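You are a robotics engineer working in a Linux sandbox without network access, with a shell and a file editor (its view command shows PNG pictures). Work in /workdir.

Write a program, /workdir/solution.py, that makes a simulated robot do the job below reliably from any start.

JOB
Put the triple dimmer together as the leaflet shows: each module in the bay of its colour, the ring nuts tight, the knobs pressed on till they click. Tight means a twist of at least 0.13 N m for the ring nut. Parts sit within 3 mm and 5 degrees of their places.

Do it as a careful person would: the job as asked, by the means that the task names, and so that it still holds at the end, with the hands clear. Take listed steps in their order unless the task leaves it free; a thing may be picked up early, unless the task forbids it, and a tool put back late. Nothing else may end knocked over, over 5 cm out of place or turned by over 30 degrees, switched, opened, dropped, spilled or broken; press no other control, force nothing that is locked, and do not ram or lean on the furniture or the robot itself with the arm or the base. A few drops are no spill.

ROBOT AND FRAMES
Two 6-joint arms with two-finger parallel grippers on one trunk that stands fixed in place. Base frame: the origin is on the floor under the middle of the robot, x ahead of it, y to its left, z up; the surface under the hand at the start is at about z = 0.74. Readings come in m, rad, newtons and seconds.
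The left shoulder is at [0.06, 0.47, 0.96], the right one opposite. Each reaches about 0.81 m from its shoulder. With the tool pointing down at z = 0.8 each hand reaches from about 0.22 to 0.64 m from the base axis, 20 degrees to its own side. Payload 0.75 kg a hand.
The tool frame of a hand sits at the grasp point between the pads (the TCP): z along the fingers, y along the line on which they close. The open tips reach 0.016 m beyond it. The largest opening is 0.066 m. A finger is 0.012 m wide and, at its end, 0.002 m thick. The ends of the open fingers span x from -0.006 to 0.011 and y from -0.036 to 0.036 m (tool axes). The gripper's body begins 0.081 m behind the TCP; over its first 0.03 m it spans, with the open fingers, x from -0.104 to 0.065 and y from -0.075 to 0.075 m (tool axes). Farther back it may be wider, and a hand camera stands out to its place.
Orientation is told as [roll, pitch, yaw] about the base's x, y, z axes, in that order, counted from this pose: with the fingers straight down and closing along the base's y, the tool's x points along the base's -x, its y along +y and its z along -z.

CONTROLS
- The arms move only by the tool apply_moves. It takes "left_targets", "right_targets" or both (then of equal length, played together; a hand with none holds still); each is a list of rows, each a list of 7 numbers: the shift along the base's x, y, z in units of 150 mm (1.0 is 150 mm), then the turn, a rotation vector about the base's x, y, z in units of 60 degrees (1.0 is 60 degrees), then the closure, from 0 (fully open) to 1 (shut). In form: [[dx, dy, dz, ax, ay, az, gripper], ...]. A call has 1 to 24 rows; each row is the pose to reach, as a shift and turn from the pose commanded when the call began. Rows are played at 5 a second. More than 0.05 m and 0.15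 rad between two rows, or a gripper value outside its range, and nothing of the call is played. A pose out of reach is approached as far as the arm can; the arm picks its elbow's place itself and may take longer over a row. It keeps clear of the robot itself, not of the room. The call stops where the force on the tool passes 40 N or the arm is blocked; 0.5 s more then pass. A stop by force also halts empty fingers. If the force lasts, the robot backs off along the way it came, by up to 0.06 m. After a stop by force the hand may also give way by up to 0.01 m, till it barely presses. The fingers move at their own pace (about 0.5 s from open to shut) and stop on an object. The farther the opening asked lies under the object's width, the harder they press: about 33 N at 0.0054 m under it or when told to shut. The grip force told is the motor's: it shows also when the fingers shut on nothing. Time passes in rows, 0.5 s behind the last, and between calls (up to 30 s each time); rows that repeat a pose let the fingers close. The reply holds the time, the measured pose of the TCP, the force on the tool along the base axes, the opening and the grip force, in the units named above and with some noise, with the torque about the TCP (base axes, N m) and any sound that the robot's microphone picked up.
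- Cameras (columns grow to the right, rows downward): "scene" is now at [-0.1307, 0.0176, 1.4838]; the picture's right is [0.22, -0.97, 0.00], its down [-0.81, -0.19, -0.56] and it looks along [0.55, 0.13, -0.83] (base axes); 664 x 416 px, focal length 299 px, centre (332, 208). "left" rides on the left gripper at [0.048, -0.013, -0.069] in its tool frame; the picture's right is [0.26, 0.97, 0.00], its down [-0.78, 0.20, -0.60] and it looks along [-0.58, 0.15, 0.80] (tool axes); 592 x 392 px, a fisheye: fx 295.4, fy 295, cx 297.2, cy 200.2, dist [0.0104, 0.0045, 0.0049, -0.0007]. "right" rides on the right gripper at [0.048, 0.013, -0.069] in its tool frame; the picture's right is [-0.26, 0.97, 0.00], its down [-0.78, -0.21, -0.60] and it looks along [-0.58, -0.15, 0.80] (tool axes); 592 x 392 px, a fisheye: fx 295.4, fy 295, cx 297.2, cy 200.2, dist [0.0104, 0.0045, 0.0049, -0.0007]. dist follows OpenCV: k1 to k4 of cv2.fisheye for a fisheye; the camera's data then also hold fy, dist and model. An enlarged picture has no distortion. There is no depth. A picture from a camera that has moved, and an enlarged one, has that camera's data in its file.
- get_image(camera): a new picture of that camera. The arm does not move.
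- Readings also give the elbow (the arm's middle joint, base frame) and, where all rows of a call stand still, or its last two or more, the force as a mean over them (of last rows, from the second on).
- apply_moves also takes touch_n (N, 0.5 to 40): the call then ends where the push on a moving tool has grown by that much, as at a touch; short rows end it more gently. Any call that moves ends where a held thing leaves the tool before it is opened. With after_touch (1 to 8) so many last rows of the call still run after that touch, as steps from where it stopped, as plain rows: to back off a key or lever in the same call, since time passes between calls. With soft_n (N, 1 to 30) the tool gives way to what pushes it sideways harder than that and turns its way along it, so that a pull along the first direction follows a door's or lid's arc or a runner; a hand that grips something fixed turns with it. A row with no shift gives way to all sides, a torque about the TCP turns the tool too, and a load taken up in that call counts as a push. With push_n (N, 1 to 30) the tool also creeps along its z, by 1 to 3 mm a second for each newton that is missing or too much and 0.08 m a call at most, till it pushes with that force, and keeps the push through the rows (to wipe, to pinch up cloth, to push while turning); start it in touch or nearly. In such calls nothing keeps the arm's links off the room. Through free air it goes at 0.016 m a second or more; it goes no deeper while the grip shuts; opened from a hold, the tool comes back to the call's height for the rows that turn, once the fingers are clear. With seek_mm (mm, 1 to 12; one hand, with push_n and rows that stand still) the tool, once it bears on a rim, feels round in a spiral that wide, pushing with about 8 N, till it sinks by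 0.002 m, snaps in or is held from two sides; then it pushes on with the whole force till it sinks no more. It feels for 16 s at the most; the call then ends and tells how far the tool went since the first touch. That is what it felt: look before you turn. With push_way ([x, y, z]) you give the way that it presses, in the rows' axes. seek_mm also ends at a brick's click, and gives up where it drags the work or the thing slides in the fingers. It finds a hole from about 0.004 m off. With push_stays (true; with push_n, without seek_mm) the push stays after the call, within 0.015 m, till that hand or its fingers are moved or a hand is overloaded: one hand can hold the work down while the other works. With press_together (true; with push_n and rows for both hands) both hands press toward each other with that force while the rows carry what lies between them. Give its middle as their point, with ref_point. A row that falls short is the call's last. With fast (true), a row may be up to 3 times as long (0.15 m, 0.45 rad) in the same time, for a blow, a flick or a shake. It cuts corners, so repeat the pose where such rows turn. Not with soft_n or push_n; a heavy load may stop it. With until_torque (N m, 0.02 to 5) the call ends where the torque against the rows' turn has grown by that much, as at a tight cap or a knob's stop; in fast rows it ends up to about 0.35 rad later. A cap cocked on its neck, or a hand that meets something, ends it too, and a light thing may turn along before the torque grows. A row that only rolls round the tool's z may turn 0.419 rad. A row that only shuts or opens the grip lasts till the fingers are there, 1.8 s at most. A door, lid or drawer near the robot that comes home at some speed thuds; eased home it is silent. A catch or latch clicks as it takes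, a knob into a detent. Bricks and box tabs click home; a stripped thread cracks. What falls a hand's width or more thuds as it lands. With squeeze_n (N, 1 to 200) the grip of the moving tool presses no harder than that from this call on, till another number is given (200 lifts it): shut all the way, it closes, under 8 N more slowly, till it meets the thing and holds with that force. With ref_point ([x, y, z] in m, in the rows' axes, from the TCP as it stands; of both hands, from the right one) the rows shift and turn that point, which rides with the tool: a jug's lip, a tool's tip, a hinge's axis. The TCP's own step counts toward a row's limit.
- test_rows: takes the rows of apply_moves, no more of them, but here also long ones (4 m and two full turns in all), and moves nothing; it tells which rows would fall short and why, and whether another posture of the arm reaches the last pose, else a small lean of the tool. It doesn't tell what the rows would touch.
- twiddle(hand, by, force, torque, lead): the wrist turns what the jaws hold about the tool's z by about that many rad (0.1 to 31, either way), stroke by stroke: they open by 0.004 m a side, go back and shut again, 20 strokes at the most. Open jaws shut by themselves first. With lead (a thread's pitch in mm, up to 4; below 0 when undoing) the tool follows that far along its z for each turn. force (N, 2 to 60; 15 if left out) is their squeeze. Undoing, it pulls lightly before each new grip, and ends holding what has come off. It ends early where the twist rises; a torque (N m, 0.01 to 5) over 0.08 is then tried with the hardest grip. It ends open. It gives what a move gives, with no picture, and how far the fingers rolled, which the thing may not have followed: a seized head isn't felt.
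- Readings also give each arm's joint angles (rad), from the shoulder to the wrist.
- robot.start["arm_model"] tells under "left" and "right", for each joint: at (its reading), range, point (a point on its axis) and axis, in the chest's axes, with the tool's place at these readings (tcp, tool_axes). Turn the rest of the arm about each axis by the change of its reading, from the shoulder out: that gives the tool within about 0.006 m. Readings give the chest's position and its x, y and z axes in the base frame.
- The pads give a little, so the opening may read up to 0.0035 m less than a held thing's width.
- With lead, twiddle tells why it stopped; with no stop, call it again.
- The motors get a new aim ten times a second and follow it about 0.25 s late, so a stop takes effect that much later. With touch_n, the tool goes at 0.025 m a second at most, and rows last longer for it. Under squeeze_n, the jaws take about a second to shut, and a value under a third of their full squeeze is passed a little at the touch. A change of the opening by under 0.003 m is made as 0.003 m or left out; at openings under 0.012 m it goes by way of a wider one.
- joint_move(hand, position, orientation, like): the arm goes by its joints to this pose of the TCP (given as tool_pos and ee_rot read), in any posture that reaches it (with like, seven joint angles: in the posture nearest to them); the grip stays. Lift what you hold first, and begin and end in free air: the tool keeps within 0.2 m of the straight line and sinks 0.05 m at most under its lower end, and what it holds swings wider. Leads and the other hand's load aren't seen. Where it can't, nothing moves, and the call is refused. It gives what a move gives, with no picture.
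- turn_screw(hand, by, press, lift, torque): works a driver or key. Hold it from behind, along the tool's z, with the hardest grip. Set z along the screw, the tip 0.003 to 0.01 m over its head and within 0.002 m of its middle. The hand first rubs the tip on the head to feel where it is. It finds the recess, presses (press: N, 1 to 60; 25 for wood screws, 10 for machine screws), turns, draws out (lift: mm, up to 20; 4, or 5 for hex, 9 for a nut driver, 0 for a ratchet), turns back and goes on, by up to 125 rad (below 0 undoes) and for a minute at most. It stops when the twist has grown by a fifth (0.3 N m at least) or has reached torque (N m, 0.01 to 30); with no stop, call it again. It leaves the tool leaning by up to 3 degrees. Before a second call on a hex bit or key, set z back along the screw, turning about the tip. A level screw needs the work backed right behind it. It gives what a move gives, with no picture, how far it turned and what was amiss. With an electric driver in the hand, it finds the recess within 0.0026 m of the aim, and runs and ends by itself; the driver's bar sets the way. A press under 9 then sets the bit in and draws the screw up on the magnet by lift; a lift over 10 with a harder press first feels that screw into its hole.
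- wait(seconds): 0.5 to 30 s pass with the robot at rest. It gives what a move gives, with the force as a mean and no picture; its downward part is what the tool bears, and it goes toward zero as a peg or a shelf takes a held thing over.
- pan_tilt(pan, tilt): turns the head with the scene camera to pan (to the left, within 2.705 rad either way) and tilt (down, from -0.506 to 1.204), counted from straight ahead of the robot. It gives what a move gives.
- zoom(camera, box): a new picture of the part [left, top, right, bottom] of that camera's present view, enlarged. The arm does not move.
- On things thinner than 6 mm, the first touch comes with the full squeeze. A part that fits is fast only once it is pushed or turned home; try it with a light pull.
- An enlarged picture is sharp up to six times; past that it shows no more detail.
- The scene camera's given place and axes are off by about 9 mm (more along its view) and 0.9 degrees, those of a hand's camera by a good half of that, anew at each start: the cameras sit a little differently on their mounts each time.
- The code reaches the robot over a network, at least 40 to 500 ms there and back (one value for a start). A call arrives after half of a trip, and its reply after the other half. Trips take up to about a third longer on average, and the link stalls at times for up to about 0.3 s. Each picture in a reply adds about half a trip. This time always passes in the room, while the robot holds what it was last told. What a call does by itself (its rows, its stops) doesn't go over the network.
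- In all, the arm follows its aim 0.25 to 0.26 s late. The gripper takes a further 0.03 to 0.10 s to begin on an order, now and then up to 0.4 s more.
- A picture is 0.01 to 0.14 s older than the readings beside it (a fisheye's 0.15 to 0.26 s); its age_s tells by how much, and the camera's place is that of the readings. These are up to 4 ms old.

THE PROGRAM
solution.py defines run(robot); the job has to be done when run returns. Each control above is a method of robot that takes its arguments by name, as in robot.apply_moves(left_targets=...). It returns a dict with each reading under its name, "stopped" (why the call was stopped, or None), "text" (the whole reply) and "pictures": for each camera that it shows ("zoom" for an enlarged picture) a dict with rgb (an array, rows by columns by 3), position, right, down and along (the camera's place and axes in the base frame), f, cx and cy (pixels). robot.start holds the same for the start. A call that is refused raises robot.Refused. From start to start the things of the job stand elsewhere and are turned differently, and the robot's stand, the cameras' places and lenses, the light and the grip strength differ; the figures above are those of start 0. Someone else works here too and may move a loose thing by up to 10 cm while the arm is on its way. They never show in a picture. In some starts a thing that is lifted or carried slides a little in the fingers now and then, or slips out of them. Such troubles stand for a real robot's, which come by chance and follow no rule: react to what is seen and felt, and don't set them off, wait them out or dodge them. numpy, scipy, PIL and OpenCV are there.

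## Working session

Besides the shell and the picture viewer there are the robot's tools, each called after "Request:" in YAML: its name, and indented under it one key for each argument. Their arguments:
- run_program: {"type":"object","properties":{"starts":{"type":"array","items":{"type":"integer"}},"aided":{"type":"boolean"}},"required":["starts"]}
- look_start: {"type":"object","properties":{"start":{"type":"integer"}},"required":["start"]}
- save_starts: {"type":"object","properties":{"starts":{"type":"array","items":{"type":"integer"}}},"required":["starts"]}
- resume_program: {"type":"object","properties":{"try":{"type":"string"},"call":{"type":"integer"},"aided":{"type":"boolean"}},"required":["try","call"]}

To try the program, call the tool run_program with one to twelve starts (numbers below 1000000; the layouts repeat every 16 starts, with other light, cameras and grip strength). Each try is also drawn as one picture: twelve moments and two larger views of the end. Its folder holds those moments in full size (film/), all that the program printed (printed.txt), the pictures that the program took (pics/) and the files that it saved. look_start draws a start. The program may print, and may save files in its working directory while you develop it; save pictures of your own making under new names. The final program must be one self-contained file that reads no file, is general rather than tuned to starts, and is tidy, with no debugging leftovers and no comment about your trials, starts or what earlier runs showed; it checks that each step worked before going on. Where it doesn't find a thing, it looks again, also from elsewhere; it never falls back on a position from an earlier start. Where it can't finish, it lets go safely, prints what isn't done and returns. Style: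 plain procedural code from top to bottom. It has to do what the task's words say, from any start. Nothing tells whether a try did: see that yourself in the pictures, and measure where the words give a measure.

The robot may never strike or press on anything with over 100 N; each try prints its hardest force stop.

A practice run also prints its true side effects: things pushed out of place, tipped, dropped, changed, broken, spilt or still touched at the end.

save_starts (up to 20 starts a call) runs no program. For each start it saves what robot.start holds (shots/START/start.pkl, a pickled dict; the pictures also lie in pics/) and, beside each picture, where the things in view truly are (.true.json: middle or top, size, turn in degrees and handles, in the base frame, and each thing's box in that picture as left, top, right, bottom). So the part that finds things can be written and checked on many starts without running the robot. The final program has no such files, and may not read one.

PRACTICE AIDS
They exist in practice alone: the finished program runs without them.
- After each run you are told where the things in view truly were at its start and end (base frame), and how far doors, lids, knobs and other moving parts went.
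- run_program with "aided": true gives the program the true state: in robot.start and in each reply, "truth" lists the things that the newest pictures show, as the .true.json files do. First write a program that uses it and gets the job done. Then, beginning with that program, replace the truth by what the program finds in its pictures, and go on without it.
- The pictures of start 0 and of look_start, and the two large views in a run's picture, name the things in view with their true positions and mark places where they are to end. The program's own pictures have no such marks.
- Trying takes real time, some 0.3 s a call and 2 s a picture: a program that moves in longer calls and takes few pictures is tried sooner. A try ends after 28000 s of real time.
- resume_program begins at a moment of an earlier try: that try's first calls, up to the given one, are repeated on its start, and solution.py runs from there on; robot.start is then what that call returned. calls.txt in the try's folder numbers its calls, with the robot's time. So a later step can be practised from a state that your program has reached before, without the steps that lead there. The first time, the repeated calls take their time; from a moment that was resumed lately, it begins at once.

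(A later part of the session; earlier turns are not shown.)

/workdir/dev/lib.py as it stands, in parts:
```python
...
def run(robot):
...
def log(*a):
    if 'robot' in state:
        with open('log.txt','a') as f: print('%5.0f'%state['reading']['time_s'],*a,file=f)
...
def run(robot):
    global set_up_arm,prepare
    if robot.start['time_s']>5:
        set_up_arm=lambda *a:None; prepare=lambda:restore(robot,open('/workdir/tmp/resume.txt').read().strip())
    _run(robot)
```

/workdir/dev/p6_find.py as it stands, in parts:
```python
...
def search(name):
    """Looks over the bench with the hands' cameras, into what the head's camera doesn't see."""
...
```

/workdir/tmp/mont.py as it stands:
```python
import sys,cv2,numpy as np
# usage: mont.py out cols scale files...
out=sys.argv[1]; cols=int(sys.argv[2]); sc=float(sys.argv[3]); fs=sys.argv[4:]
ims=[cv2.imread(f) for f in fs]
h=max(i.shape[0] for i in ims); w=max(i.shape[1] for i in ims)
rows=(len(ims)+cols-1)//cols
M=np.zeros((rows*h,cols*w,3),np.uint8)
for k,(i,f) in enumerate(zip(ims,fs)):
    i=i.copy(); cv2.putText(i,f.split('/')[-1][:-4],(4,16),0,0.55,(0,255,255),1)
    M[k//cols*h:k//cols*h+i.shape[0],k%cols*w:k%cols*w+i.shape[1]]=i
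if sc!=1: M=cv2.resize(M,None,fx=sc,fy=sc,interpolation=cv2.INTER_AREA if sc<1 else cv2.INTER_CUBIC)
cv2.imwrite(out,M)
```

Request:
run_program:
  starts: [1000,1001,1002,1003,1004,1005,1006,1007,1008,1009,1010,1011]
  aided: false

```text
start 1000: the program ran to its end; ended at 1762 s after 749 calls; force stops 0; side effects: none; picture: runs/032_start1000/film.png
truly, at the start (base frame, m): blue dimmer module middle [0.655, 0.156, 0.778], turned 100.0 degrees; red dimmer module middle [0.447, 0.231, 0.778], turned -76.0 degrees; green dimmer module middle [0.572, 0.276, 0.778], turned 178.0 degrees; insulating shield middle [0.495, -0.255, 0.762], turned -90.0 degrees; brass face plate middle [0.595, -0.255, 0.762], turned -90.0 degrees; ring nut middle [0.416, 0.186, 0.756], turned 73.0 degrees; ring nut middle [0.616, 0.301, 0.744], turned -20.0 degrees; ring nut middle [0.626, -0.125, 0.756], turned 73.0 degrees; brass knob middle [0.518, 0.254, 0.764], turned -65.0 degrees; brass knob middle [0.504, 0.19, 0.764], turned 69.0 degrees; brass knob middle [0.433, 0.139, 0.764], turned -69.0 degrees; dimmer housing middle [0.53, -0.03, 0.767], turned -90.0 degrees; dimmer board middle [0.54, -0.03, 0.75], turned -90.0 degrees; grey t-shirt middle [0.502, 0.498, 0.781], its own corners (two of the hem, then the upper outer ends) [[0.634, 0.497, 0.743], [0.487, 0.474, 0.742], [0.599, 0.603, 0.741], [0.587, 0.432, 0.741]], the middle of its top edge [0.373, 0.523, 0.747], 13% lying open
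truly, at the end (base frame, m): blue dimmer module middle [0.529, 0.021, 0.783], turned 89.0 degrees; red dimmer module middle [0.529, -0.029, 0.782], turned 90.0 degrees; green dimmer module middle [0.53, -0.079, 0.783], turned 90.0 degrees; insulating shield middle [0.529, -0.03, 0.783], turned -90.0 degrees; brass face plate middle [0.529, -0.03, 0.786], turned -90.0 degrees; ring nut middle [0.529, 0.021, 0.792], turned 144.0 degrees; ring nut middle [0.616, 0.301, 0.744], turned -20.0 degrees; ring nut middle [0.53, -0.079, 0.792], turned 135.0 degrees; brass knob middle [0.518, 0.254, 0.764], turned -65.0 degrees; brass knob middle [0.504, 0.19, 0.764], turned 69.0 degrees; brass knob middle [0.433, 0.139, 0.764], turned -69.0 degrees; grey t-shirt middle [0.502, 0.498, 0.781], its own corners (two of the hem, then the upper outer ends) [[0.634, 0.497, 0.743], [0.487, 0.474, 0.742], [0.599, 0.603, 0.741], [0.587, 0.432, 0.741]], the middle of its top edge [0.373, 0.523, 0.747], 13% lying open
Not done: ring nuts, knobs

start 1001: the program ran to its end; ended at 2031 s after 903 calls; force stops 0; side effects: none; picture: runs/032_start1001/film.png
truly, at the start (base frame, m): blue dimmer module middle [0.291, 0.208, 0.778], turned -21.0 degrees; red dimmer module middle [0.371, 0.239, 0.778], turned -37.0 degrees; green dimmer module middle [0.453, 0.337, 0.753], turned -138.0 degrees; insulating shield middle [0.395, -0.255, 0.762], turned -90.0 degrees; brass face plate middle [0.495, -0.255, 0.762], turned -90.0 degrees; ring nut middle [0.293, 0.299, 0.749], turned 122.0 degrees; ring nut middle [0.445, 0.129, 0.756], turned 100.0 degrees; ring nut middle [0.559, 0.004, 0.756], turned -101.0 degrees; brass knob middle [0.538, 0.242, 0.764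], turned 47.0 degrees; brass knob middle [0.491, 0.011, 0.764], turned -67.0 degrees; brass knob middle [0.4, 0.109, 0.764], turned -91.0 degrees; dimmer housing middle [0.43, -0.03, 0.767], turned -90.0 degrees; dimmer board middle [0.44, -0.03, 0.75], turned -90.0 degrees
truly, at the end (base frame, m): blue dimmer module middle [0.429, 0.021, 0.783], turned 89.0 degrees; red dimmer module middle [0.429, -0.029, 0.783], turned 89.0 degrees; green dimmer module middle [0.429, -0.079, 0.783], turned 89.0 degrees; insulating shield middle [0.429, -0.029, 0.783], turned 91.0 degrees; brass face plate middle [0.429, -0.029, 0.786], turned -89.0 degrees; ring nut middle [0.429, -0.079, 0.792], turned -119.0 degrees; ring nut middle [0.429, 0.021, 0.792], turned 85.0 degrees; brass knob middle [0.429, -0.029, 0.801], turned -12.0 degrees; brass knob middle [0.429, -0.079, 0.801], turned -65.0 degrees; brass knob middle [0.429, 0.021, 0.801], turned -60.0 degrees; grey t-shirt middle [0.403, 0.498, 0.781], its own corners (two of the hem, then the upper outer ends) [[0.534, 0.497, 0.743], [0.387, 0.474, 0.742], [0.5, 0.602, 0.741], [0.488, 0.431, 0.741]], the middle of its top edge [0.273, 0.523, 0.747], 13% lying open
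The dimmer is put together.

start 1002: the program ran to its end; ended at 1717 s after 844 calls; force stops 0; side effects: none; picture: runs/032_start1002/film.png
truly, at the start (base frame, m): blue dimmer module middle [0.497, -0.082, 0.778], turned 41.0 degrees; red dimmer module middle [0.473, 0.116, 0.778], turned 178.0 degrees; green dimmer module middle [0.302, 0.177, 0.778], turned -5.0 degrees; insulating shield middle [0.395, -0.255, 0.762], turned -90.0 degrees; brass face plate middle [0.495, -0.255, 0.762], turned -90.0 degrees; ring nut middle [0.487, 0.297, 0.75], turned 117.0 degrees; ring nut middle [0.436, 0.232, 0.756], turned -107.0 degrees; ring nut middle [0.368, 0.207, 0.756], turned -79.0 degrees; brass knob middle [0.61, 0.031, 0.754], turned 94.0 degrees; brass knob middle [0.548, 0.086, 0.764], turned -26.0 degrees; brass knob middle [0.384, 0.13, 0.764], turned -134.0 degrees; dimmer housing middle [0.43, -0.03, 0.767], turned -90.0 degrees; dimmer board middle [0.44, -0.03, 0.75], turned -90.0 degrees
truly, at the end (base frame, m): red dimmer module middle [0.429, -0.031, 0.783], turned 89.0 degrees; green dimmer module middle [0.43, -0.081, 0.783], turned 89.0 degrees; insulating shield middle [0.429, -0.031, 0.783], turned 91.0 degrees; brass face plate middle [0.429, -0.031, 0.786], turned -90.0 degrees; ring nut middle [0.43, -0.081, 0.792], turned -17.0 degrees; ring nut middle [0.429, 0.019, 0.792], turned -118.0 degrees; ring nut middle [0.429, -0.031, 0.792], turned 19.0 degrees; brass knob middle [0.43, -0.081, 0.801], turned 18.0 degrees; brass knob middle [0.429, -0.031, 0.801], turned -41.0 degrees; brass knob middle [0.429, 0.019, 0.801], turned -133.0 degrees; grey t-shirt middle [0.403, 0.498, 0.781], its own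 corners (two of the hem, then the upper outer ends) [[0.534, 0.497, 0.743], [0.387, 0.474, 0.742], [0.5, 0.602, 0.741], [0.488, 0.431, 0.741]], the middle of its top edge [0.273, 0.523, 0.747], 13% lying open
The dimmer is put together.

start 1003: the program ran to its end; ended at 1666 s after 814 calls; force stops 0; side effects: none; picture: runs/032_start1003/film.png
truly, at the start (base frame, m): blue dimmer module middle [0.503, 0.338, 0.753], turned 162.0 degrees; red dimmer module middle [0.475, 0.11, 0.778], turned 175.0 degrees; green dimmer module middle [0.549, 0.311, 0.773], turned -12.0 degrees; insulating shield middle [0.395, -0.255, 0.762], turned -90.0 degrees; brass face plate middle [0.495, -0.255, 0.762], turned -90.0 degrees; ring nut middle [0.539, 0.238, 0.756], turned 166.0 degrees; ring nut middle [0.507, 0.166, 0.756], turned 133.0 degrees; ring nut middle [0.582, -0.13, 0.756], turned -126.0 degrees; brass knob middle [0.427, 0.138, 0.764], turned 115.0 degrees; brass knob middle [0.534, 0.061, 0.764], turned -168.0 degrees; brass knob middle [0.33, 0.252, 0.764], turned 1.0 degrees; grey t-shirt middle [0.403, 0.498, 0.781], its own corners (two of the hem, then the upper outer ends) [[0.534, 0.497, 0.743], [0.387, 0.474, 0.742], [0.5, 0.602, 0.741], [0.488, 0.431, 0.741]], the middle of its top edge [0.273, 0.523, 0.747], 13% lying open; dimmer housing middle [0.43, -0.03, 0.767], turned -90.0 degrees; dimmer board middle [0.44, -0.03, 0.75], turned -90.0 degrees
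truly, at the end (base frame, m): blue dimmer module middle [0.429, 0.021, 0.783], turned -90.0 degrees; red dimmer module middle [0.429, -0.029, 0.783], turned 89.0 degrees; green dimmer module middle [0.429, -0.079, 0.783], turned -91.0 degrees; insulating shield middle [0.43, -0.03, 0.783], turned -90.0 degrees; brass face plate middle [0.429, -0.03, 0.786], turned -90.0 degrees; ring nut middle [0.429, -0.029, 0.792], turned -154.0 degrees; ring nut middle [0.429, 0.021, 0.792], turned 165.0 degrees; ring nut middle [0.429, -0.079, 0.792], turned -47.0 degrees; brass knob middle [0.429, 0.021, 0.801], turned 116.0 degrees; brass knob middle [0.429, -0.029, 0.801], turned 162.0 degrees; brass knob middle [0.429, -0.079, 0.801], turned -148.0 degrees; grey t-shirt middle [0.403, 0.498, 0.781], its own corners (two of the hem, then the upper outer ends) [[0.534, 0.497, 0.743], [0.387, 0.474, 0.742], [0.5, 0.602, 0.741], [0.488, 0.431, 0.741]], the middle of its top edge [0.273, 0.523, 0.747], 13% lying open
The dimmer is put together.

start 1004: the program ran to its end; ended at 1963 s after 952 calls; force stops 0; side effects: none; picture: runs/032_start1004/film.png
truly, at the start (base frame, m): blue dimmer module middle [0.238, 0.209, 0.753], turned -18.0 degrees; red dimmer module middle [0.586, 0.238, 0.778], turned 156.0 degrees; green dimmer module middle [0.235, 0.278, 0.753], turned 86.0 degrees; insulating shield middle [0.395, -0.255, 0.762], turned -90.0 degrees; brass face plate middle [0.495, -0.255, 0.762], turned -90.0 degrees; ring nut middle [0.509, 0.071, 0.756], turned 180.0 degrees; ring nut middle [0.524, -0.052, 0.756], turned 159.0 degrees; ring nut middle [0.581, 0.299, 0.749], turned 25.0 degrees; brass knob middle [0.307, 0.098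, 0.764], turned -51.0 degrees; brass knob middle [0.585, 0.167, 0.764], turned 89.0 degrees; brass knob middle [0.419, 0.202, 0.764], turned 84.0 degrees; dimmer housing middle [0.43, -0.03, 0.767], turned -90.0 degrees; dimmer board middle [0.44, -0.03, 0.75], turned -90.0 degrees; grey t-shirt middle [0.402, 0.498, 0.781], its own corners (two of the hem, then the upper outer ends) [[0.534, 0.497, 0.743], [0.387, 0.474, 0.742], [0.499, 0.603, 0.741], [0.487, 0.432, 0.741]], the middle of its top edge [0.273, 0.523, 0.747], 13% lying open; leaflet middle [0.744, -0.057, 0.873], turned -97.0 degrees
truly, at the end (base frame, m): blue dimmer module middle [0.429, 0.02, 0.783], turned 90.0 degrees; red dimmer module middle [0.429, -0.029, 0.783], turned 89.0 degrees; green dimmer module middle [0.429, -0.079, 0.783], turned 90.0 degrees; insulating shield middle [0.429, -0.029, 0.783], turned 90.0 degrees; brass face plate middle [0.429, -0.029, 0.786], turned -89.0 degrees; ring nut middle [0.429, -0.079, 0.792], turned -95.0 degrees; ring nut middle [0.429, -0.029, 0.792], turned -67.0 degrees; brass knob middle [0.429, -0.029, 0.801], turned 12.0 degrees; brass knob middle [0.429, -0.079, 0.801], turned 47.0 degrees; brass knob middle [0.429, 0.02, 0.801], turned 24.0 degrees; grey t-shirt middle [0.402, 0.498, 0.781], its own corners (two of the hem, then the upper outer ends) [[0.534, 0.497, 0.743], [0.387, 0.474, 0.742], [0.499, 0.603, 0.741], [0.487, 0.432, 0.741]], the middle of its top edge [0.273, 0.523, 0.747], 13% lying open
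The dimmer is put together.

start 1005: the program ran to its end; ended at 1857 s after 952 calls; force stops 0; side effects: none; picture: runs/032_start1005/film.png
truly, at the start (base frame, m): blue dimmer module middle [0.532, 0.21, 0.778], turned 18.0 degrees; red dimmer module middle [0.537, 0.383, 0.753], turned 166.0 degrees; green dimmer module middle [0.464, 0.085, 0.778], turned 124.0 degrees; insulating shield middle [0.345, -0.205, 0.762], turned -90.0 degrees; brass face plate middle [0.445, -0.205, 0.762], turned -90.0 degrees; ring nut middle [0.482, 0.135, 0.756], turned -117.0 degrees; ring nut middle [0.538, 0.085, 0.756], turned -80.0 degrees; brass knob middle [0.327, 0.163, 0.764], turned 11.0 degrees; brass knob middle [0.389, 0.306, 0.764], turned -135.0 degrees; brass knob middle [0.448, -0.011, 0.764], turned 25.0 degrees; dimmer housing middle [0.38, 0.02, 0.767], turned -90.0 degrees; dimmer board middle [0.39, 0.02, 0.75], turned -90.0 degrees
truly, at the end (base frame, m): blue dimmer module middle [0.379, 0.07, 0.783], turned -90.0 degrees; red dimmer module middle [0.379, 0.02, 0.783], turned 90.0 degrees; green dimmer module middle [0.379, -0.029, 0.783], turned 89.0 degrees; insulating shield middle [0.379, 0.02, 0.783], turned 90.0 degrees; brass face plate middle [0.379, 0.02, 0.786], turned -90.0 degrees; ring nut middle [0.379, 0.07, 0.792], turned -70.0 degrees; ring nut middle [0.379, 0.02, 0.792], turned -30.0 degrees; brass knob middle [0.379, 0.07, 0.801], turned 29.0 degrees; brass knob middle [0.379, 0.02, 0.801], turned -164.0 degrees; brass knob middle [0.379, -0.029, 0.801], turned 72.0 degrees; grey t-shirt middle [0.353, 0.548, 0.781], its own corners (two of the hem, then the upper outer ends) [[0.484,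 0.547, 0.743], [0.337, 0.524, 0.742], [0.45, 0.652, 0.741], [0.438, 0.481, 0.741]], the middle of its top edge [0.223, 0.573, 0.747], 13% lying open
The dimmer is put together.

start 1006: the program ran to its end; ended at 1713 s after 807 calls; force stops 0; side effects: none; picture: runs/032_start1006/film.png
truly, at the start (base frame, m): blue dimmer module middle [0.54, -0.011, 0.778], turned -41.0 degrees; red dimmer module middle [0.534, 0.113, 0.778], turned 153.0 degrees; green dimmer module middle [0.554, 0.208, 0.778], turned -50.0 degrees; insulating shield middle [0.395, -0.255, 0.762], turned -90.0 degrees; brass face plate middle [0.495, -0.255, 0.762], turned -90.0 degrees; ring nut middle [0.486, 0.201, 0.756], turned -36.0 degrees; ring nut middle [0.586, 0.106, 0.756], turned 145.0 degrees; ring nut middle [0.537, 0.056, 0.756], turned 80.0 degrees; brass knob middle [0.475, 0.111, 0.764], turned -26.0 degrees; brass knob middle [0.414, 0.257, 0.764], turned 81.0 degrees; brass knob middle [0.308, 0.268, 0.764], turned -113.0 degrees; dimmer housing middle [0.43, -0.03, 0.767], turned -90.0 degrees; dimmer board middle [0.44, -0.03, 0.75], turned -90.0 degrees; grey t-shirt middle [0.403, 0.498, 0.781], its own corners (two of the hem, then the upper outer ends) [[0.534, 0.497, 0.743], [0.387, 0.474, 0.742], [0.5, 0.602, 0.741], [0.488, 0.431, 0.741]], the middle of its top edge [0.273, 0.523, 0.747], 13% lying open
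truly, at the end (base frame, m): red dimmer module middle [0.429, -0.029, 0.783], turned 89.0 degrees; green dimmer module middle [0.429, -0.08, 0.783], turned -91.0 degrees; insulating shield middle [0.429, -0.029, 0.783], turned 90.0 degrees; brass face plate middle [0.429, -0.029, 0.786], turned -90.0 degrees; ring nut middle [0.429, 0.02, 0.792], turned 9.0 degrees; ring nut middle [0.429, -0.08, 0.792], turned 146.0 degrees; ring nut middle [0.429, -0.029, 0.792], turned 95.0 degrees; brass knob middle [0.429, 0.02, 0.801], turned 19.0 degrees; brass knob middle [0.429, -0.029, 0.801], turned -23.0 degrees; brass knob middle [0.429, -0.08, 0.801], turned 86.0 degrees; grey t-shirt middle [0.403, 0.498, 0.781], its own corners (two of the hem, then the upper outer ends) [[0.534, 0.497, 0.743], [0.387, 0.474, 0.742], [0.5, 0.602, 0.741], [0.488, 0.431, 0.741]], the middle of its top edge [0.273, 0.523, 0.747], 13% lying open
The dimmer is put together.

start 1007: the program ran to its end; ended at 1841 s after 855 calls; force stops 0; side effects: none; picture: runs/032_start1007/film.png
truly, at the start (base frame, m): blue dimmer module middle [0.449, 0.115, 0.778], turned -31.0 degrees; red dimmer module middle [0.562, 0.081, 0.778], turned -13.0 degrees; green dimmer module middle [0.29, 0.34, 0.753], turned -145.0 degrees; insulating shield middle [0.395, -0.255, 0.762], turned -90.0 degrees; brass face plate middle [0.495, -0.255, 0.762], turned -90.0 degrees; ring nut middle [0.443, 0.164, 0.756], turned -84.0 degrees; ring nut middle [0.574, 0.288, 0.756], turned 43.0 degrees; ring nut middle [0.294, 0.217, 0.756], turned -174.0 degrees; brass knob middle [0.36, 0.214, 0.764], turned -41.0 degrees; brass knob middle [0.568, 0.177, 0.764], turned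 -122.0 degrees; brass knob middle [0.509, 0.0, 0.764], turned -60.0 degrees; dimmer housing middle [0.43, -0.03, 0.767], turned -90.0 degrees; dimmer board middle [0.44, -0.03, 0.75], turned -90.0 degrees; grey t-shirt middle [0.403, 0.498, 0.781], its own corners (two of the hem, then the upper outer ends) [[0.534, 0.497, 0.743], [0.387, 0.474, 0.742], [0.5, 0.602, 0.741], [0.488, 0.431, 0.741]], the middle of its top edge [0.273, 0.523, 0.747], 13% lying open; leaflet middle [0.747, -0.028, 0.873], turned -88.0 degrees
truly, at the end (base frame, m): blue dimmer module middle [0.429, 0.021, 0.783], turned -90.0 degrees; green dimmer module middle [0.429, -0.079, 0.783], turned 89.0 degrees; insulating shield middle [0.429, -0.029, 0.783], turned 90.0 degrees; brass face plate middle [0.429, -0.029, 0.786], turned -89.0 degrees; ring nut middle [0.429, 0.021, 0.792], turned -23.0 degrees; ring nut middle [0.429, -0.079, 0.792], turned -26.0 degrees; ring nut middle [0.429, -0.029, 0.792], turned -9.0 degrees; brass knob middle [0.429, -0.029, 0.801], turned -138.0 degrees; brass knob middle [0.429, -0.079, 0.801], turned -151.0 degrees; brass knob middle [0.429, 0.021, 0.801], turned -59.0 degrees; grey t-shirt middle [0.403, 0.498, 0.781], its own corners (two of the hem, then the upper outer ends) [[0.534, 0.497, 0.743], [0.387, 0.474, 0.742], [0.5, 0.602, 0.741], [0.488, 0.431, 0.741]], the middle of its top edge [0.273, 0.523, 0.747], 13% lying open
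The dimmer is put together.

start 1008: the program ran to its end; ended at 1894 s after 946 calls; force stops 0; side effects: none; picture: runs/032_start1008/film.png
truly, at the start (base frame, m): blue dimmer module middle [0.246, 0.187, 0.753], turned 3.0 degrees; red dimmer module middle [0.543, 0.08, 0.778], turned -127.0 degrees; green dimmer module middle [0.498, 0.313, 0.773], turned -27.0 degrees; insulating shield middle [0.395, -0.255, 0.762], turned -90.0 degrees; brass face plate middle [0.495, -0.255, 0.762], turned -90.0 degrees; ring nut middle [0.551, -0.001, 0.756], turned -134.0 degrees; ring nut middle [0.445, 0.132, 0.756], turned -15.0 degrees; ring nut middle [0.575, 0.283, 0.756], turned -86.0 degrees; brass knob middle [0.497, 0.163, 0.764], turned -170.0 degrees; brass knob middle [0.621, 0.22, 0.754], turned -90.0 degrees; brass knob middle [0.369, 0.254, 0.764], turned -150.0 degrees; dimmer housing middle [0.43, -0.03, 0.767], turned -90.0 degrees; dimmer board middle [0.44, -0.03, 0.75], turned -90.0 degrees; grey t-shirt middle [0.402, 0.498, 0.781], its own corners (two of the hem, then the upper outer ends) [[0.534, 0.497, 0.743], [0.387, 0.474, 0.742], [0.499, 0.603, 0.741], [0.487, 0.432, 0.741]], the middle of its top edge [0.273, 0.523, 0.747], 13% lying open; leaflet middle [0.732, -0.144, 0.873], turned -92.0 degrees
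truly, at the end (base frame, m): blue dimmer module middle [0.429, 0.02, 0.783], turned -90.0 degrees; green dimmer module middle [0.43, -0.08, 0.783], turned -91.0 degrees; insulating shield middle [0.429, -0.03, 0.783], turned 90.0 degrees; brass face plate middle [0.429, -0.03, 0.786], turned -90.0 degrees; ring nut middle [0.429, 0.02, 0.792], turned -29.0 degrees; ring nut middle [0.43, -0.08, 0.792], turned -146.0 degrees; brass knob middle [0.429, 0.02, 0.801], turned 173.0 degrees; brass knob middle [0.43, -0.08, 0.801], turned -163.0 degrees; brass knob middle [0.43, -0.03, 0.801], turned -74.0 degrees; grey t-shirt middle [0.402, 0.498, 0.781], its own corners (two of the hem, then the upper outer ends) [[0.534, 0.497, 0.743], [0.387, 0.474, 0.742], [0.499, 0.603, 0.741], [0.487, 0.432, 0.741]], the middle of its top edge [0.273, 0.523, 0.747], 13% lying open
The dimmer is put together.

start 1009: the program ran to its end; ended at 1681 s after 853 calls; force stops 0; side effects: none; picture: runs/032_start1009/film.png
truly, at the start (base frame, m): blue dimmer module middle [0.611, 0.279, 0.773], turned -81.0 degrees; red dimmer module middle [0.391, 0.254, 0.778], turned -110.0 degrees; green dimmer module middle [0.569, 0.101, 0.778], turned -131.0 degrees; insulating shield middle [0.395, -0.205, 0.762], turned -90.0 degrees; brass face plate middle [0.495, -0.205, 0.762], turned -90.0 degrees; ring nut middle [0.575, 0.321, 0.756], turned -84.0 degrees; ring nut middle [0.373, 0.153, 0.756], turned -103.0 degrees; ring nut middle [0.563, 0.16, 0.756], turned 124.0 degrees; brass knob middle [0.445, 0.178, 0.764], turned -85.0 degrees; brass knob middle [0.584, 0.017, 0.764], turned 4.0 degrees; brass knob middle [0.306, -0.11, 0.764], turned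 168.0 degrees; dimmer housing middle [0.43, 0.02, 0.767], turned -90.0 degrees; dimmer board middle [0.44, 0.02, 0.75], turned -90.0 degrees; leaflet middle [0.736, 0.029, 0.873], turned -90.0 degrees
truly, at the end (base frame, m): blue dimmer module middle [0.429, 0.07, 0.783], turned -90.0 degrees; red dimmer module middle [0.43, 0.02, 0.783], turned -90.0 degrees; green dimmer module middle [0.43, -0.03, 0.783], turned -91.0 degrees; insulating shield middle [0.429, 0.02, 0.783], turned 90.0 degrees; brass face plate middle [0.429, 0.02, 0.786], turned -90.0 degrees; ring nut middle [0.43, -0.03, 0.792], turned -73.0 degrees; ring nut middle [0.429, 0.07, 0.792], turned -49.0 degrees; ring nut middle [0.43, 0.02, 0.792], turned 173.0 degrees; brass knob middle [0.429, 0.07, 0.801], turned -58.0 degrees; brass knob middle [0.43, 0.02, 0.801], turned 46.0 degrees; brass knob middle [0.43, -0.03, 0.801], turned 153.0 degrees; grey t-shirt middle [0.403, 0.548, 0.781], its own corners (two of the hem, then the upper outer ends) [[0.534, 0.547, 0.743], [0.387, 0.524, 0.742], [0.5, 0.652, 0.741], [0.488, 0.481, 0.741]], the middle of its top edge [0.273, 0.573, 0.747], 13% lying open
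The dimmer is put together.

start 1010: the program ran to its end; ended at 2178 s after 988 calls; force stops 0; side effects: none; picture: runs/032_start1010/film.png
truly, at the start (base frame, m): blue dimmer module middle [0.613, 0.254, 0.778], turned 82.0 degrees; red dimmer module middle [0.506, 0.247, 0.778], turned -152.0 degrees; green dimmer module middle [0.574, 0.071, 0.778], turned -50.0 degrees; insulating shield middle [0.445, -0.205, 0.762], turned -90.0 degrees; brass face plate middle [0.545, -0.205, 0.762], turned -90.0 degrees; ring nut middle [0.377, 0.352, 0.75], turned -178.0 degrees; ring nut middle [0.543, -0.022, 0.756], turned 52.0 degrees; ring nut middle [0.452, 0.184, 0.756], turned 114.0 degrees; brass knob middle [0.398, 0.164, 0.764], turned 135.0 degrees; brass knob middle [0.5, 0.368, 0.754], turned -6.0 degrees; brass knob middle [0.341, 0.23, 0.764], turned 29.0 degrees; dimmer housing middle [0.48, 0.02, 0.767], turned -90.0 degrees; dimmer board middle [0.49, 0.02, 0.75], turned -90.0 degrees; grey t-shirt middle [0.453, 0.548, 0.781], its own corners (two of the hem, then the upper outer ends) [[0.584, 0.547, 0.743], [0.437, 0.524, 0.742], [0.55, 0.652, 0.741], [0.538, 0.481, 0.741]], the middle of its top edge [0.323, 0.573, 0.747], 13% lying open
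truly, at the end (base frame, m): blue dimmer module middle [0.479, 0.071, 0.783], turned 90.0 degrees; red dimmer module middle [0.48, 0.021, 0.783], turned -90.0 degrees; green dimmer module middle [0.479, -0.029, 0.783], turned -91.0 degrees; insulating shield middle [0.479, 0.021, 0.783], turned -90.0 degrees; brass face plate middle [0.479, 0.021, 0.786], turned -90.0 degrees; ring nut middle [0.479, -0.029, 0.792], turned -163.0 degrees; ring nut middle [0.479, 0.071, 0.792], turned 114.0 degrees; brass knob middle [0.479, 0.071, 0.801], turned 135.0 degrees; brass knob middle [0.48, 0.021, 0.801], turned -137.0 degrees; brass knob middle [0.479, -0.029, 0.801], turned 104.0 degrees; grey t-shirt middle [0.453, 0.548, 0.781], its own corners (two of the hem, then the upper outer ends) [[0.584, 0.547, 0.743], [0.437, 0.524, 0.742], [0.55, 0.652, 0.741], [0.538, 0.481, 0.741]], the middle of its top edge [0.323, 0.573, 0.747], 13% lying open
The dimmer is put together.

start 1011: the program ran to its end; ended at 2128 s after 954 calls; force stops 0; side effects: none; picture: runs/032_start1011/film.png
truly, at the start (base frame, m): blue dimmer module middle [0.308, 0.093, 0.778], turned 31.0 degrees; red dimmer module middle [0.462, 0.087, 0.778], turned -86.0 degrees; green dimmer module middle [0.513, 0.333, 0.753], turned -178.0 degrees; insulating shield middle [0.395, -0.255, 0.762], turned -90.0 degrees; brass face plate middle [0.495, -0.255, 0.762], turned -90.0 degrees; ring nut middle [0.574, 0.234, 0.756], turned -170.0 degrees; ring nut middle [0.578, 0.013, 0.756], turned -162.0 degrees; ring nut middle [0.573, 0.115, 0.756], turned 95.0 degrees; brass knob middle [0.549, 0.074, 0.764], turned -174.0 degrees; brass knob middle [0.309, 0.354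, 0.752], turned -41.0 degrees; brass knob middle [0.545, 0.159, 0.764], turned -92.0 degrees; dimmer housing middle [0.43, -0.03, 0.767], turned -90.0 degrees; dimmer board middle [0.44, -0.03, 0.75], turned -90.0 degrees; leaflet middle [0.737, 0.042, 0.873], turned -97.0 degrees
truly, at the end (base frame, m): blue dimmer module middle [0.429, 0.019, 0.783], turned 90.0 degrees; red dimmer module middle [0.429, -0.031, 0.783], turned -90.0 degrees; green dimmer module middle [0.429, -0.081, 0.783], turned -91.0 degrees; insulating shield middle [0.429, -0.031, 0.783], turned 90.0 degrees; brass face plate middle [0.429, -0.031, 0.786], turned -90.0 degrees; ring nut middle [0.429, -0.081, 0.792], turned -145.0 degrees; ring nut middle [0.429, 0.019, 0.792], turned -90.0 degrees; ring nut middle [0.429, -0.031, 0.792], turned 155.0 degrees; brass knob middle [0.429, 0.019, 0.801], turned -168.0 degrees; brass knob middle [0.429, -0.081, 0.801], turned 116.0 degrees; brass knob middle [0.429, -0.031, 0.801], turned -123.0 degrees; grey t-shirt middle [0.402, 0.498, 0.781], its own corners (two of the hem, then the upper outer ends) [[0.534, 0.497, 0.743], [0.387, 0.474, 0.742], [0.499, 0.603, 0.741], [0.487, 0.432, 0.741]], the middle of its top edge [0.273, 0.523, 0.747], 13% lying open
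The dimmer is put together.
```

View /workdir/runs/032_start1000/film.png

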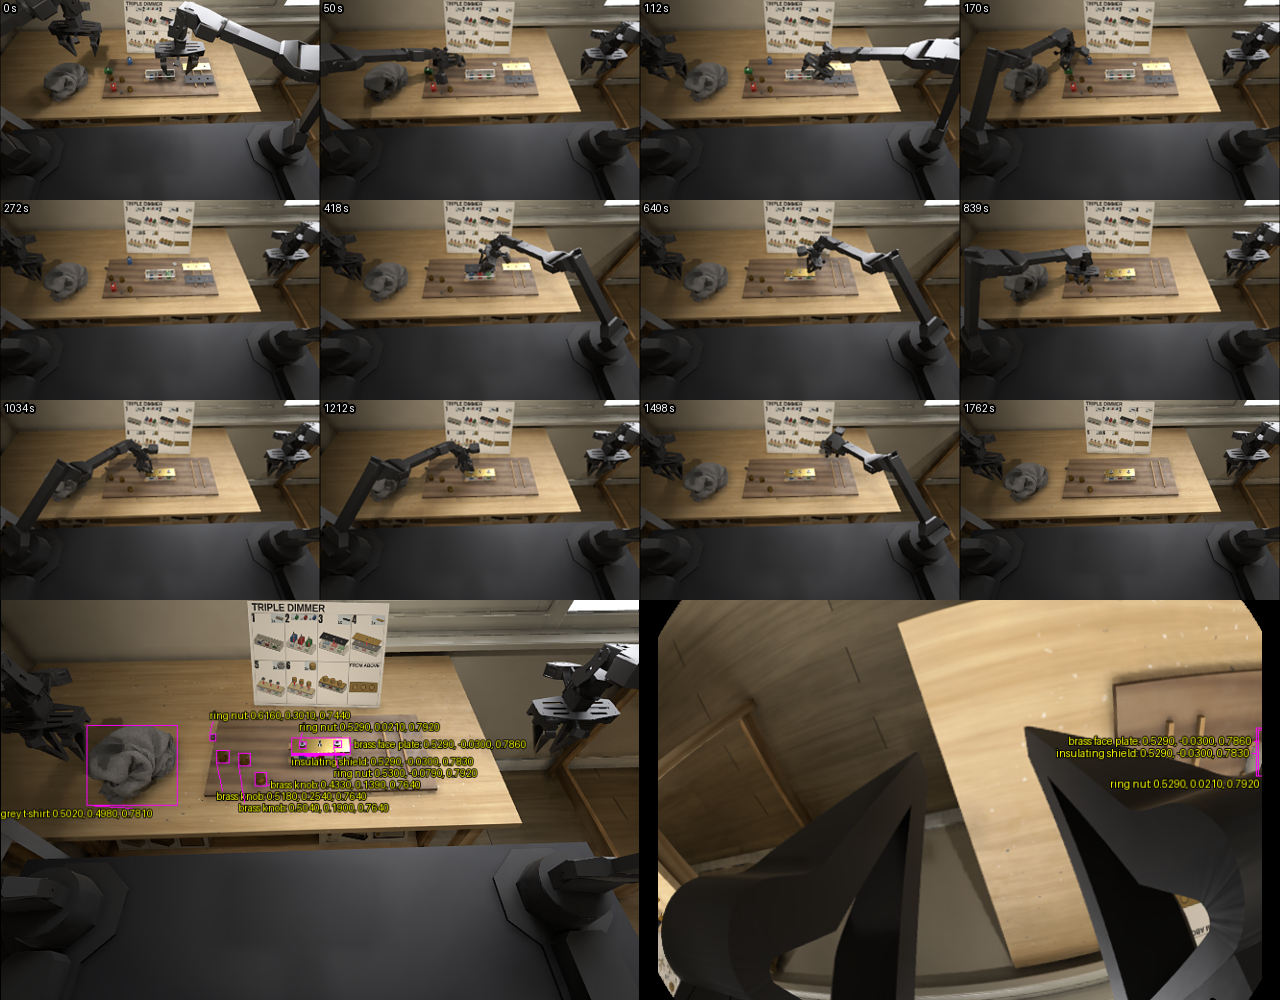

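```bash
cd /workdir; ls runs/032_start1000 | head; cat runs/032_start1000/printed.txt; tail -70 runs/032_start1000/calls.txt | cut -c1-110 | head -40; ls runs/032_start1000/pics | wc -l; ls -d runs/02[5-9]_start* | awk -F start '{if ($2%16==8) print}'
```

```text
calls.txt
film
film.png
pics
printed.txt
solution.py
Not done: ring nuts, knobs
680 1476.4 s apply_moves
681 1476.5 s zoom
682 1488.7 s apply_moves
683 1488.8 s zoom
684 1493.5 s apply_moves
685 1497.9 s apply_moves
686 1498.1 s zoom
687 1507.9 s apply_moves
688 1508.1 s zoom
689 1519.8 s apply_moves
690 1524.2 s apply_moves
691 1524.3 s zoom
692 1529.1 s apply_moves
693 1533.5 s apply_moves
694 1533.6 s zoom
695 1542.0 s apply_moves
696 1542.1 s zoom
697 1556.2 s apply_moves
698 1560.7 s apply_moves
699 1560.8 s zoom
700 1565.5 s apply_moves
701 1569.9 s apply_moves
702 1570.1 s zoom
703 1580.5 s apply_moves
704 1584.9 s apply_moves
705 1585.0 s zoom
706 1589.6 s apply_moves
707 1594.0 s apply_moves
708 1594.2 s zoom
709 1602.9 s apply_moves
710 1607.3 s apply_moves
711 1607.4 s zoom
712 1612.1 s apply_moves
713 1616.5 s apply_moves
714 1616.6 s zoom
715 1625.5 s apply_moves
716 1625.7 s zoom
717 1636.8 s apply_moves
718 1641.3 s apply_moves
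719 1641.4 s zoom
270
runs/025_start40
```

```bash
cd /workdir && ls runs/032_start1000/pics | tr '\n' ' ' | tail -c 2600; python3 - <<'EOF'
import glob,json
fs=sorted(glob.glob('/workdir/runs/032_start1000/pics/*.png')+glob.glob('/workdir/runs/032_start1000/pics/*.jpg'))
print(len(fs))
import subprocess
subprocess.run(['python3','/workdir/tmp/mont.py','/workdir/tmp/m.png','6','0.4']+fs[-62:-38])
EOF
```

```text
oom.png 115_zoom.json 115_zoom.png 123_zoom.json 123_zoom.png 130_zoom.json 130_zoom.png 133_zoom.json 133_zoom.png 134_zoom.json 134_zoom.png 143_zoom.json 143_zoom.png 148_zoom.json 148_zoom.png 152_zoom.json 152_zoom.png 156_zoom.json 156_zoom.png 164_zoom.json 164_zoom.png 167_zoom.json 167_zoom.png 168_zoom.json 168_zoom.png 178_zoom.json 178_zoom.png 180_zoom.json 180_zoom.png 184_zoom.json 184_zoom.png 187_zoom.json 187_zoom.png 195_zoom.json 195_zoom.png 197_zoom.json 197_zoom.png 198_zoom.json 198_zoom.png 208_zoom.json 208_zoom.png 213_zoom.json 213_zoom.png 217_zoom.json 217_zoom.png 220_zoom.json 220_zoom.png 227_zoom.json 227_zoom.png 229_zoom.json 229_zoom.png 239_zoom.json 239_zoom.png 241_zoom.json 241_zoom.png 243_zoom.json 243_zoom.png 247_zoom.json 247_zoom.png 254_zoom.json 254_zoom.png 256_zoom.json 256_zoom.png 265_zoom.json 265_zoom.png 268_zoom.json 268_zoom.png 271_zoom.json 271_zoom.png 274_zoom.json 274_zoom.png 282_zoom.json 282_zoom.png 284_zoom.json 284_zoom.png 285_zoom.json 285_zoom.png 295_zoom.json 295_zoom.png 448_zoom.json 448_zoom.png 454_zoom.json 454_zoom.png 458_zoom.json 458_zoom.png 462_zoom.json 462_zoom.png 469_zoom.json 469_zoom.png 472_zoom.json 472_zoom.png 473_zoom.json 473_zoom.png 483_zoom.json 483_zoom.png 676_zoom.json 676_zoom.png 682_zoom.json 682_zoom.png 684_zoom.json 684_zoom.png 688_zoom.json 688_zoom.png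 691_zoom.json 691_zoom.png 694_zoom.json 694_zoom.png 696_zoom.json 696_zoom.png 698_zoom.json 698_zoom.png 701_zoom.json 701_zoom.png 704_zoom.json 704_zoom.png 708_zoom.json 708_zoom.png 711_zoom.json 711_zoom.png 715_zoom.json 715_zoom.png 717_zoom.json 717_zoom.png 719_zoom.json 719_zoom.png 721_zoom.json 721_zoom.png 723_zoom.json 723_zoom.png 726_zoom.json 726_zoom.png 728_zoom.json 728_zoom.png 730_zoom.json 730_zoom.png 732_zoom.json 732_zoom.png 734_zoom.json 734_zoom.png 736_zoom.json 736_zoom.png 738_zoom.json 738_zoom.png 740_zoom.json 740_zoom.png 742_zoom.json 742_zoom.png 746_zoom.json 746_zoom.png 748_zoom.json 748_zoom.png 751_zoom.json 751_zoom.png 754_zoom.json 754_zoom.png 756_zoom.json 756_zoom.png 759_zoom.json 759_zoom.png 762_zoom.json 762_zoom.png 766_zoom.json 766_zoom.png 769_zoom.json 769_zoom.png 772_zoom.json 772_zoom.png 775_zoom.json 775_zoom.png 777_zoom.json 777_zoom.png 780_zoom.json 780_zoom.png 783_zoom.json 783_zoom.png 787_zoom.json 787_zoom.png 790_zoom.json 790_zoom.png 793_zoom.json 793_zoom.png 796_zoom.json 796_zoom.png 798_zoom.json 798_zoom.png 801_zoom.json 801_zoom.png 804_zoom.json 804_zoom.png 807_zoom.json 807_zoom.png 811_zoom.json 811_zoom.png 135
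```

View /workdir/tmp/m.png

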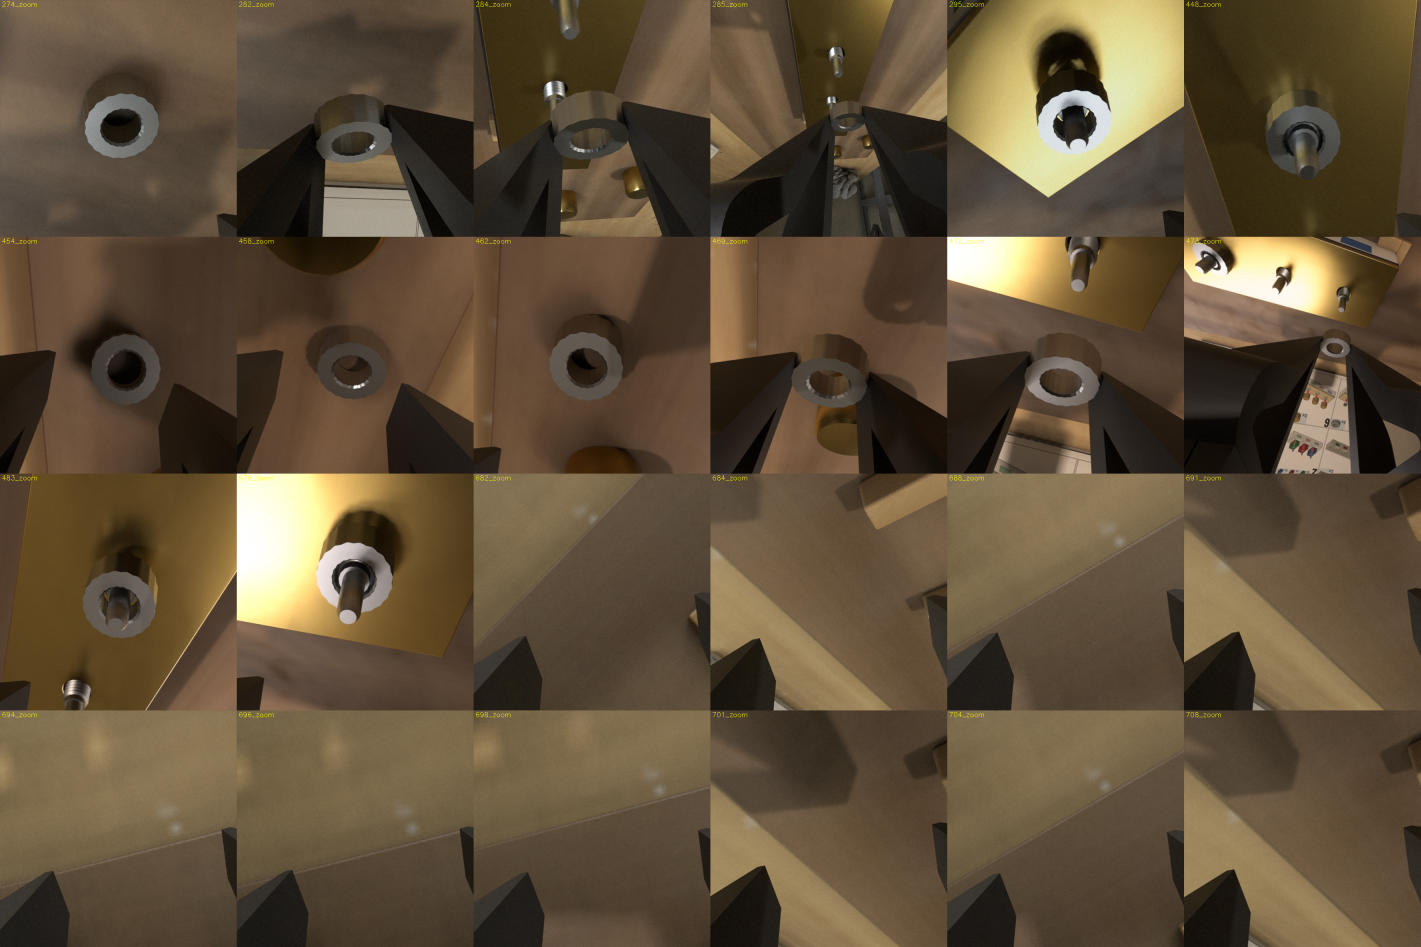

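```bash
cd /workdir && python3 - <<'EOF'
import glob,re,numpy as np
rows={}
for f in glob.glob('runs/02[5-9]_*/log.txt')+glob.glob('runs/03*_*/log.txt'):
    L=open(f).read().splitlines()
    for i,l in enumerate(L):
        m=re.search(r'inspect #(\d+) (.+?) (left|right) (\d) q ([\d.]+) merit (-?\d+) .* at \[(.*?)\] moved \[(.*?)\]',l)
        if m and 'inspect #' not in L[i+1]:
            k=m[2] if m[2] in('nut','knob') else 'plate' if m[2] in('shield','face plate') else 'module'
            rows.setdefault(k,[]).append((int(m[6]),float(m[5]),m[7].split(),f.split('/')[1],m[1],int(m[4]),L[i+1][6:30]))
for k,v in rows.items():
    v.sort(); print(k,len(v),'merit pct',np.percentile([x[0] for x in v],[1,5,25,50]))
    for x in v[:14 if k=='nut' else 7]: print('   ',x)
EOF
```

```text
module 175 merit pct [-12.26  30.    56.    78.  ]
    (-16, 0.26, ['-12.2', '49.8', '22.8'], '031_start67', '87', 3, 'SETBACK')
    (-13, 0.3, ['9.7', '72.1', '8.1'], '031_start67', '115', 3, 'SETBACK')
    (-12, 0.32, ['9.8', '72.7', '14.5'], '031_start67', '49', 3, 'SETBACK')
    (-12, 0.33, ['7.', '71.3', '16.1'], '031_start67', '102', 3, 'SETBACK')
    (-1, 0.37, ['-6.2', '52.9', '11.2'], '031_start67', '128', 3, 'SETBACK')
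    (5, 0.43, ['10.2', '73.', '13.7'], '031_start67', '98', 2, '  sits blue [-2.8 22.9 1')
    (16, 0.45, ['-16.6', '49.4', '21.3'], '031_start67', '62', 3, '  sits blue [-16.7  12.4')
plate 212 merit pct [-40.89 -13.5  144.75 164.  ]
    (-42, 0.25, ['244.2', '285.1', '7.'], '026_start39', '322', 2, 'SETBACK')
    (-41, 0.25, ['243.8', '284.9', '6.5'], '026_start39', '120', 2, 'SETBACK')
    (-41, 0.25, ['244.3', '284.6', '6.7'], '026_start39', '309', 2, 'SETBACK')
    (-40, 0.25, ['251.6', '283.9', '-0.3'], '026_start39', '285', 2, 'SETBACK')
    (-40, 0.26, ['244.', '285.8', '7.8'], '026_start39', '107', 2, 'SETBACK')
    (-38, 0.26, ['243.9', '285.4', '7.7'], '026_start39', '209', 2, 'SETBACK')
    (-35, 0.27, ['245.5', '284.6', '6.1'], '026_start39', '133', 2, 'SETBACK')
nut 80 merit pct [-19.47   9.95  19.    26.5 ]
    (-25, 0.28, ['-127.7', '325.7', '-9.3'], '029_start57', '89', 3, 'SETBACK')
    (-18, 0.31, ['125.7', '98.3', '18.6'], '029_start53', '79', 3, 'SETBACK')
    (7, 0.44, ['155.5', '137.9', '4.4'], '026_start46', '78', 2, 'PLAN nut left final w19 ')
    (9, 0.45, ['151.9', '-100.', '3.5'], '030_start75', '100', 2, '  sits nut [151.9 -50.  ')
    (10, 0.46, ['60.4', '229.', '5.'], '026_start46', '85', 2, 'PLAN nut left final w19 ')
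    (11, 0.47, ['147.3', '313.', '4.5'], '029_start48', '95', 2, '  sits nut [147.3 363.  ')
    (12, 0.47, ['-49.7', '279.1', '9.4'], '029_start50', '79', 2, '  sits nut [-46.2 331.  ')
    (13, 0.48, ['125.9', '162.1', '4.'], '029_start53', '87', 2, '  sits nut [125.9 212.1 ')
    (13, 0.48, ['63.2', '-41.6', '3.8'], '029_start50', '114', 2, '  sits nut [ 63.2   8.4 ')
    (15, 0.49, ['48.3', '73.1', '3.6'], '030_start77', '102', 2, '  sits nut [ 48.3 123.1 ')
    (16, 0.5, ['-120.7', '329.9', '-2.8'], '026_start36', '77', 2, 'PLAN nut left final w19 ')
    (16, 0.5, ['134.1', '139.5', '3.6'], '029_start49', '69', 2, '  sits nut [134.1 189.5 ')
    (16, 0.5, ['152.3', '-99.4', '3.8'], '029_start59', '87', 2, '  sits nut [152.3 -49.4 ')
    (17, 0.5, ['109.4', '268.3', '4.9'], '029_start59', '79', 2, '  sits nut [109.4 318.3 ')
knob 75 merit pct [-25.68  12.1   31.    47.  ]
    (-39, 0.06, ['100.4', '100.4', '27.9'], '029_start51', '95', 2, 'SETBACK')
    (-21, 0.26, ['-0.1', '70.3', '30.3'], '030_start73', '89', 3, 'SETBACK')
    (-13, 0.32, ['-123.4', '129.5', '9.7'], '029_start60', '116', 3, 'SETBACK')
    (10, 0.44, ['-127.2', '-123.2', '5.8'], '029_start49', '92', 2, '  sits knob [-139.2  -73')
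    (13, 0.48, ['-98.9', '-19.3', '11.5'], '029_start48', '130', 2, '  sits knob [-98.9  30.7')
    (14, 0.48, ['-27.2', '138.8', '10.4'], '029_start57', '113', 2, '  sits knob [-27.2 188.8')
    (18, 0.49, ['-119.3', '384.2', '0.4'], '029_start51', '116', 2, '  sits knob [-119.3  434')
```

```bash
cd /workdir && python3 tmp/mont.py tmp/m.png 3 0.8 $(ls runs/032_start1000/pics/*.png | sed -n 8,13p); ls runs/032_start1000/pics/*.png | sed -n 1,14p | xargs -n1 basename | tr '\n' ' '
```

```text
000_left.png 000_right.png 000_scene.png 004_scene.png 005_zoom.png 006_scene.png 007_zoom.png 008_zoom.png 009_zoom.png 010_zoom.png 011_zoom.png 012_zoom.png 013_zoom.png 017_zoom.png 
```

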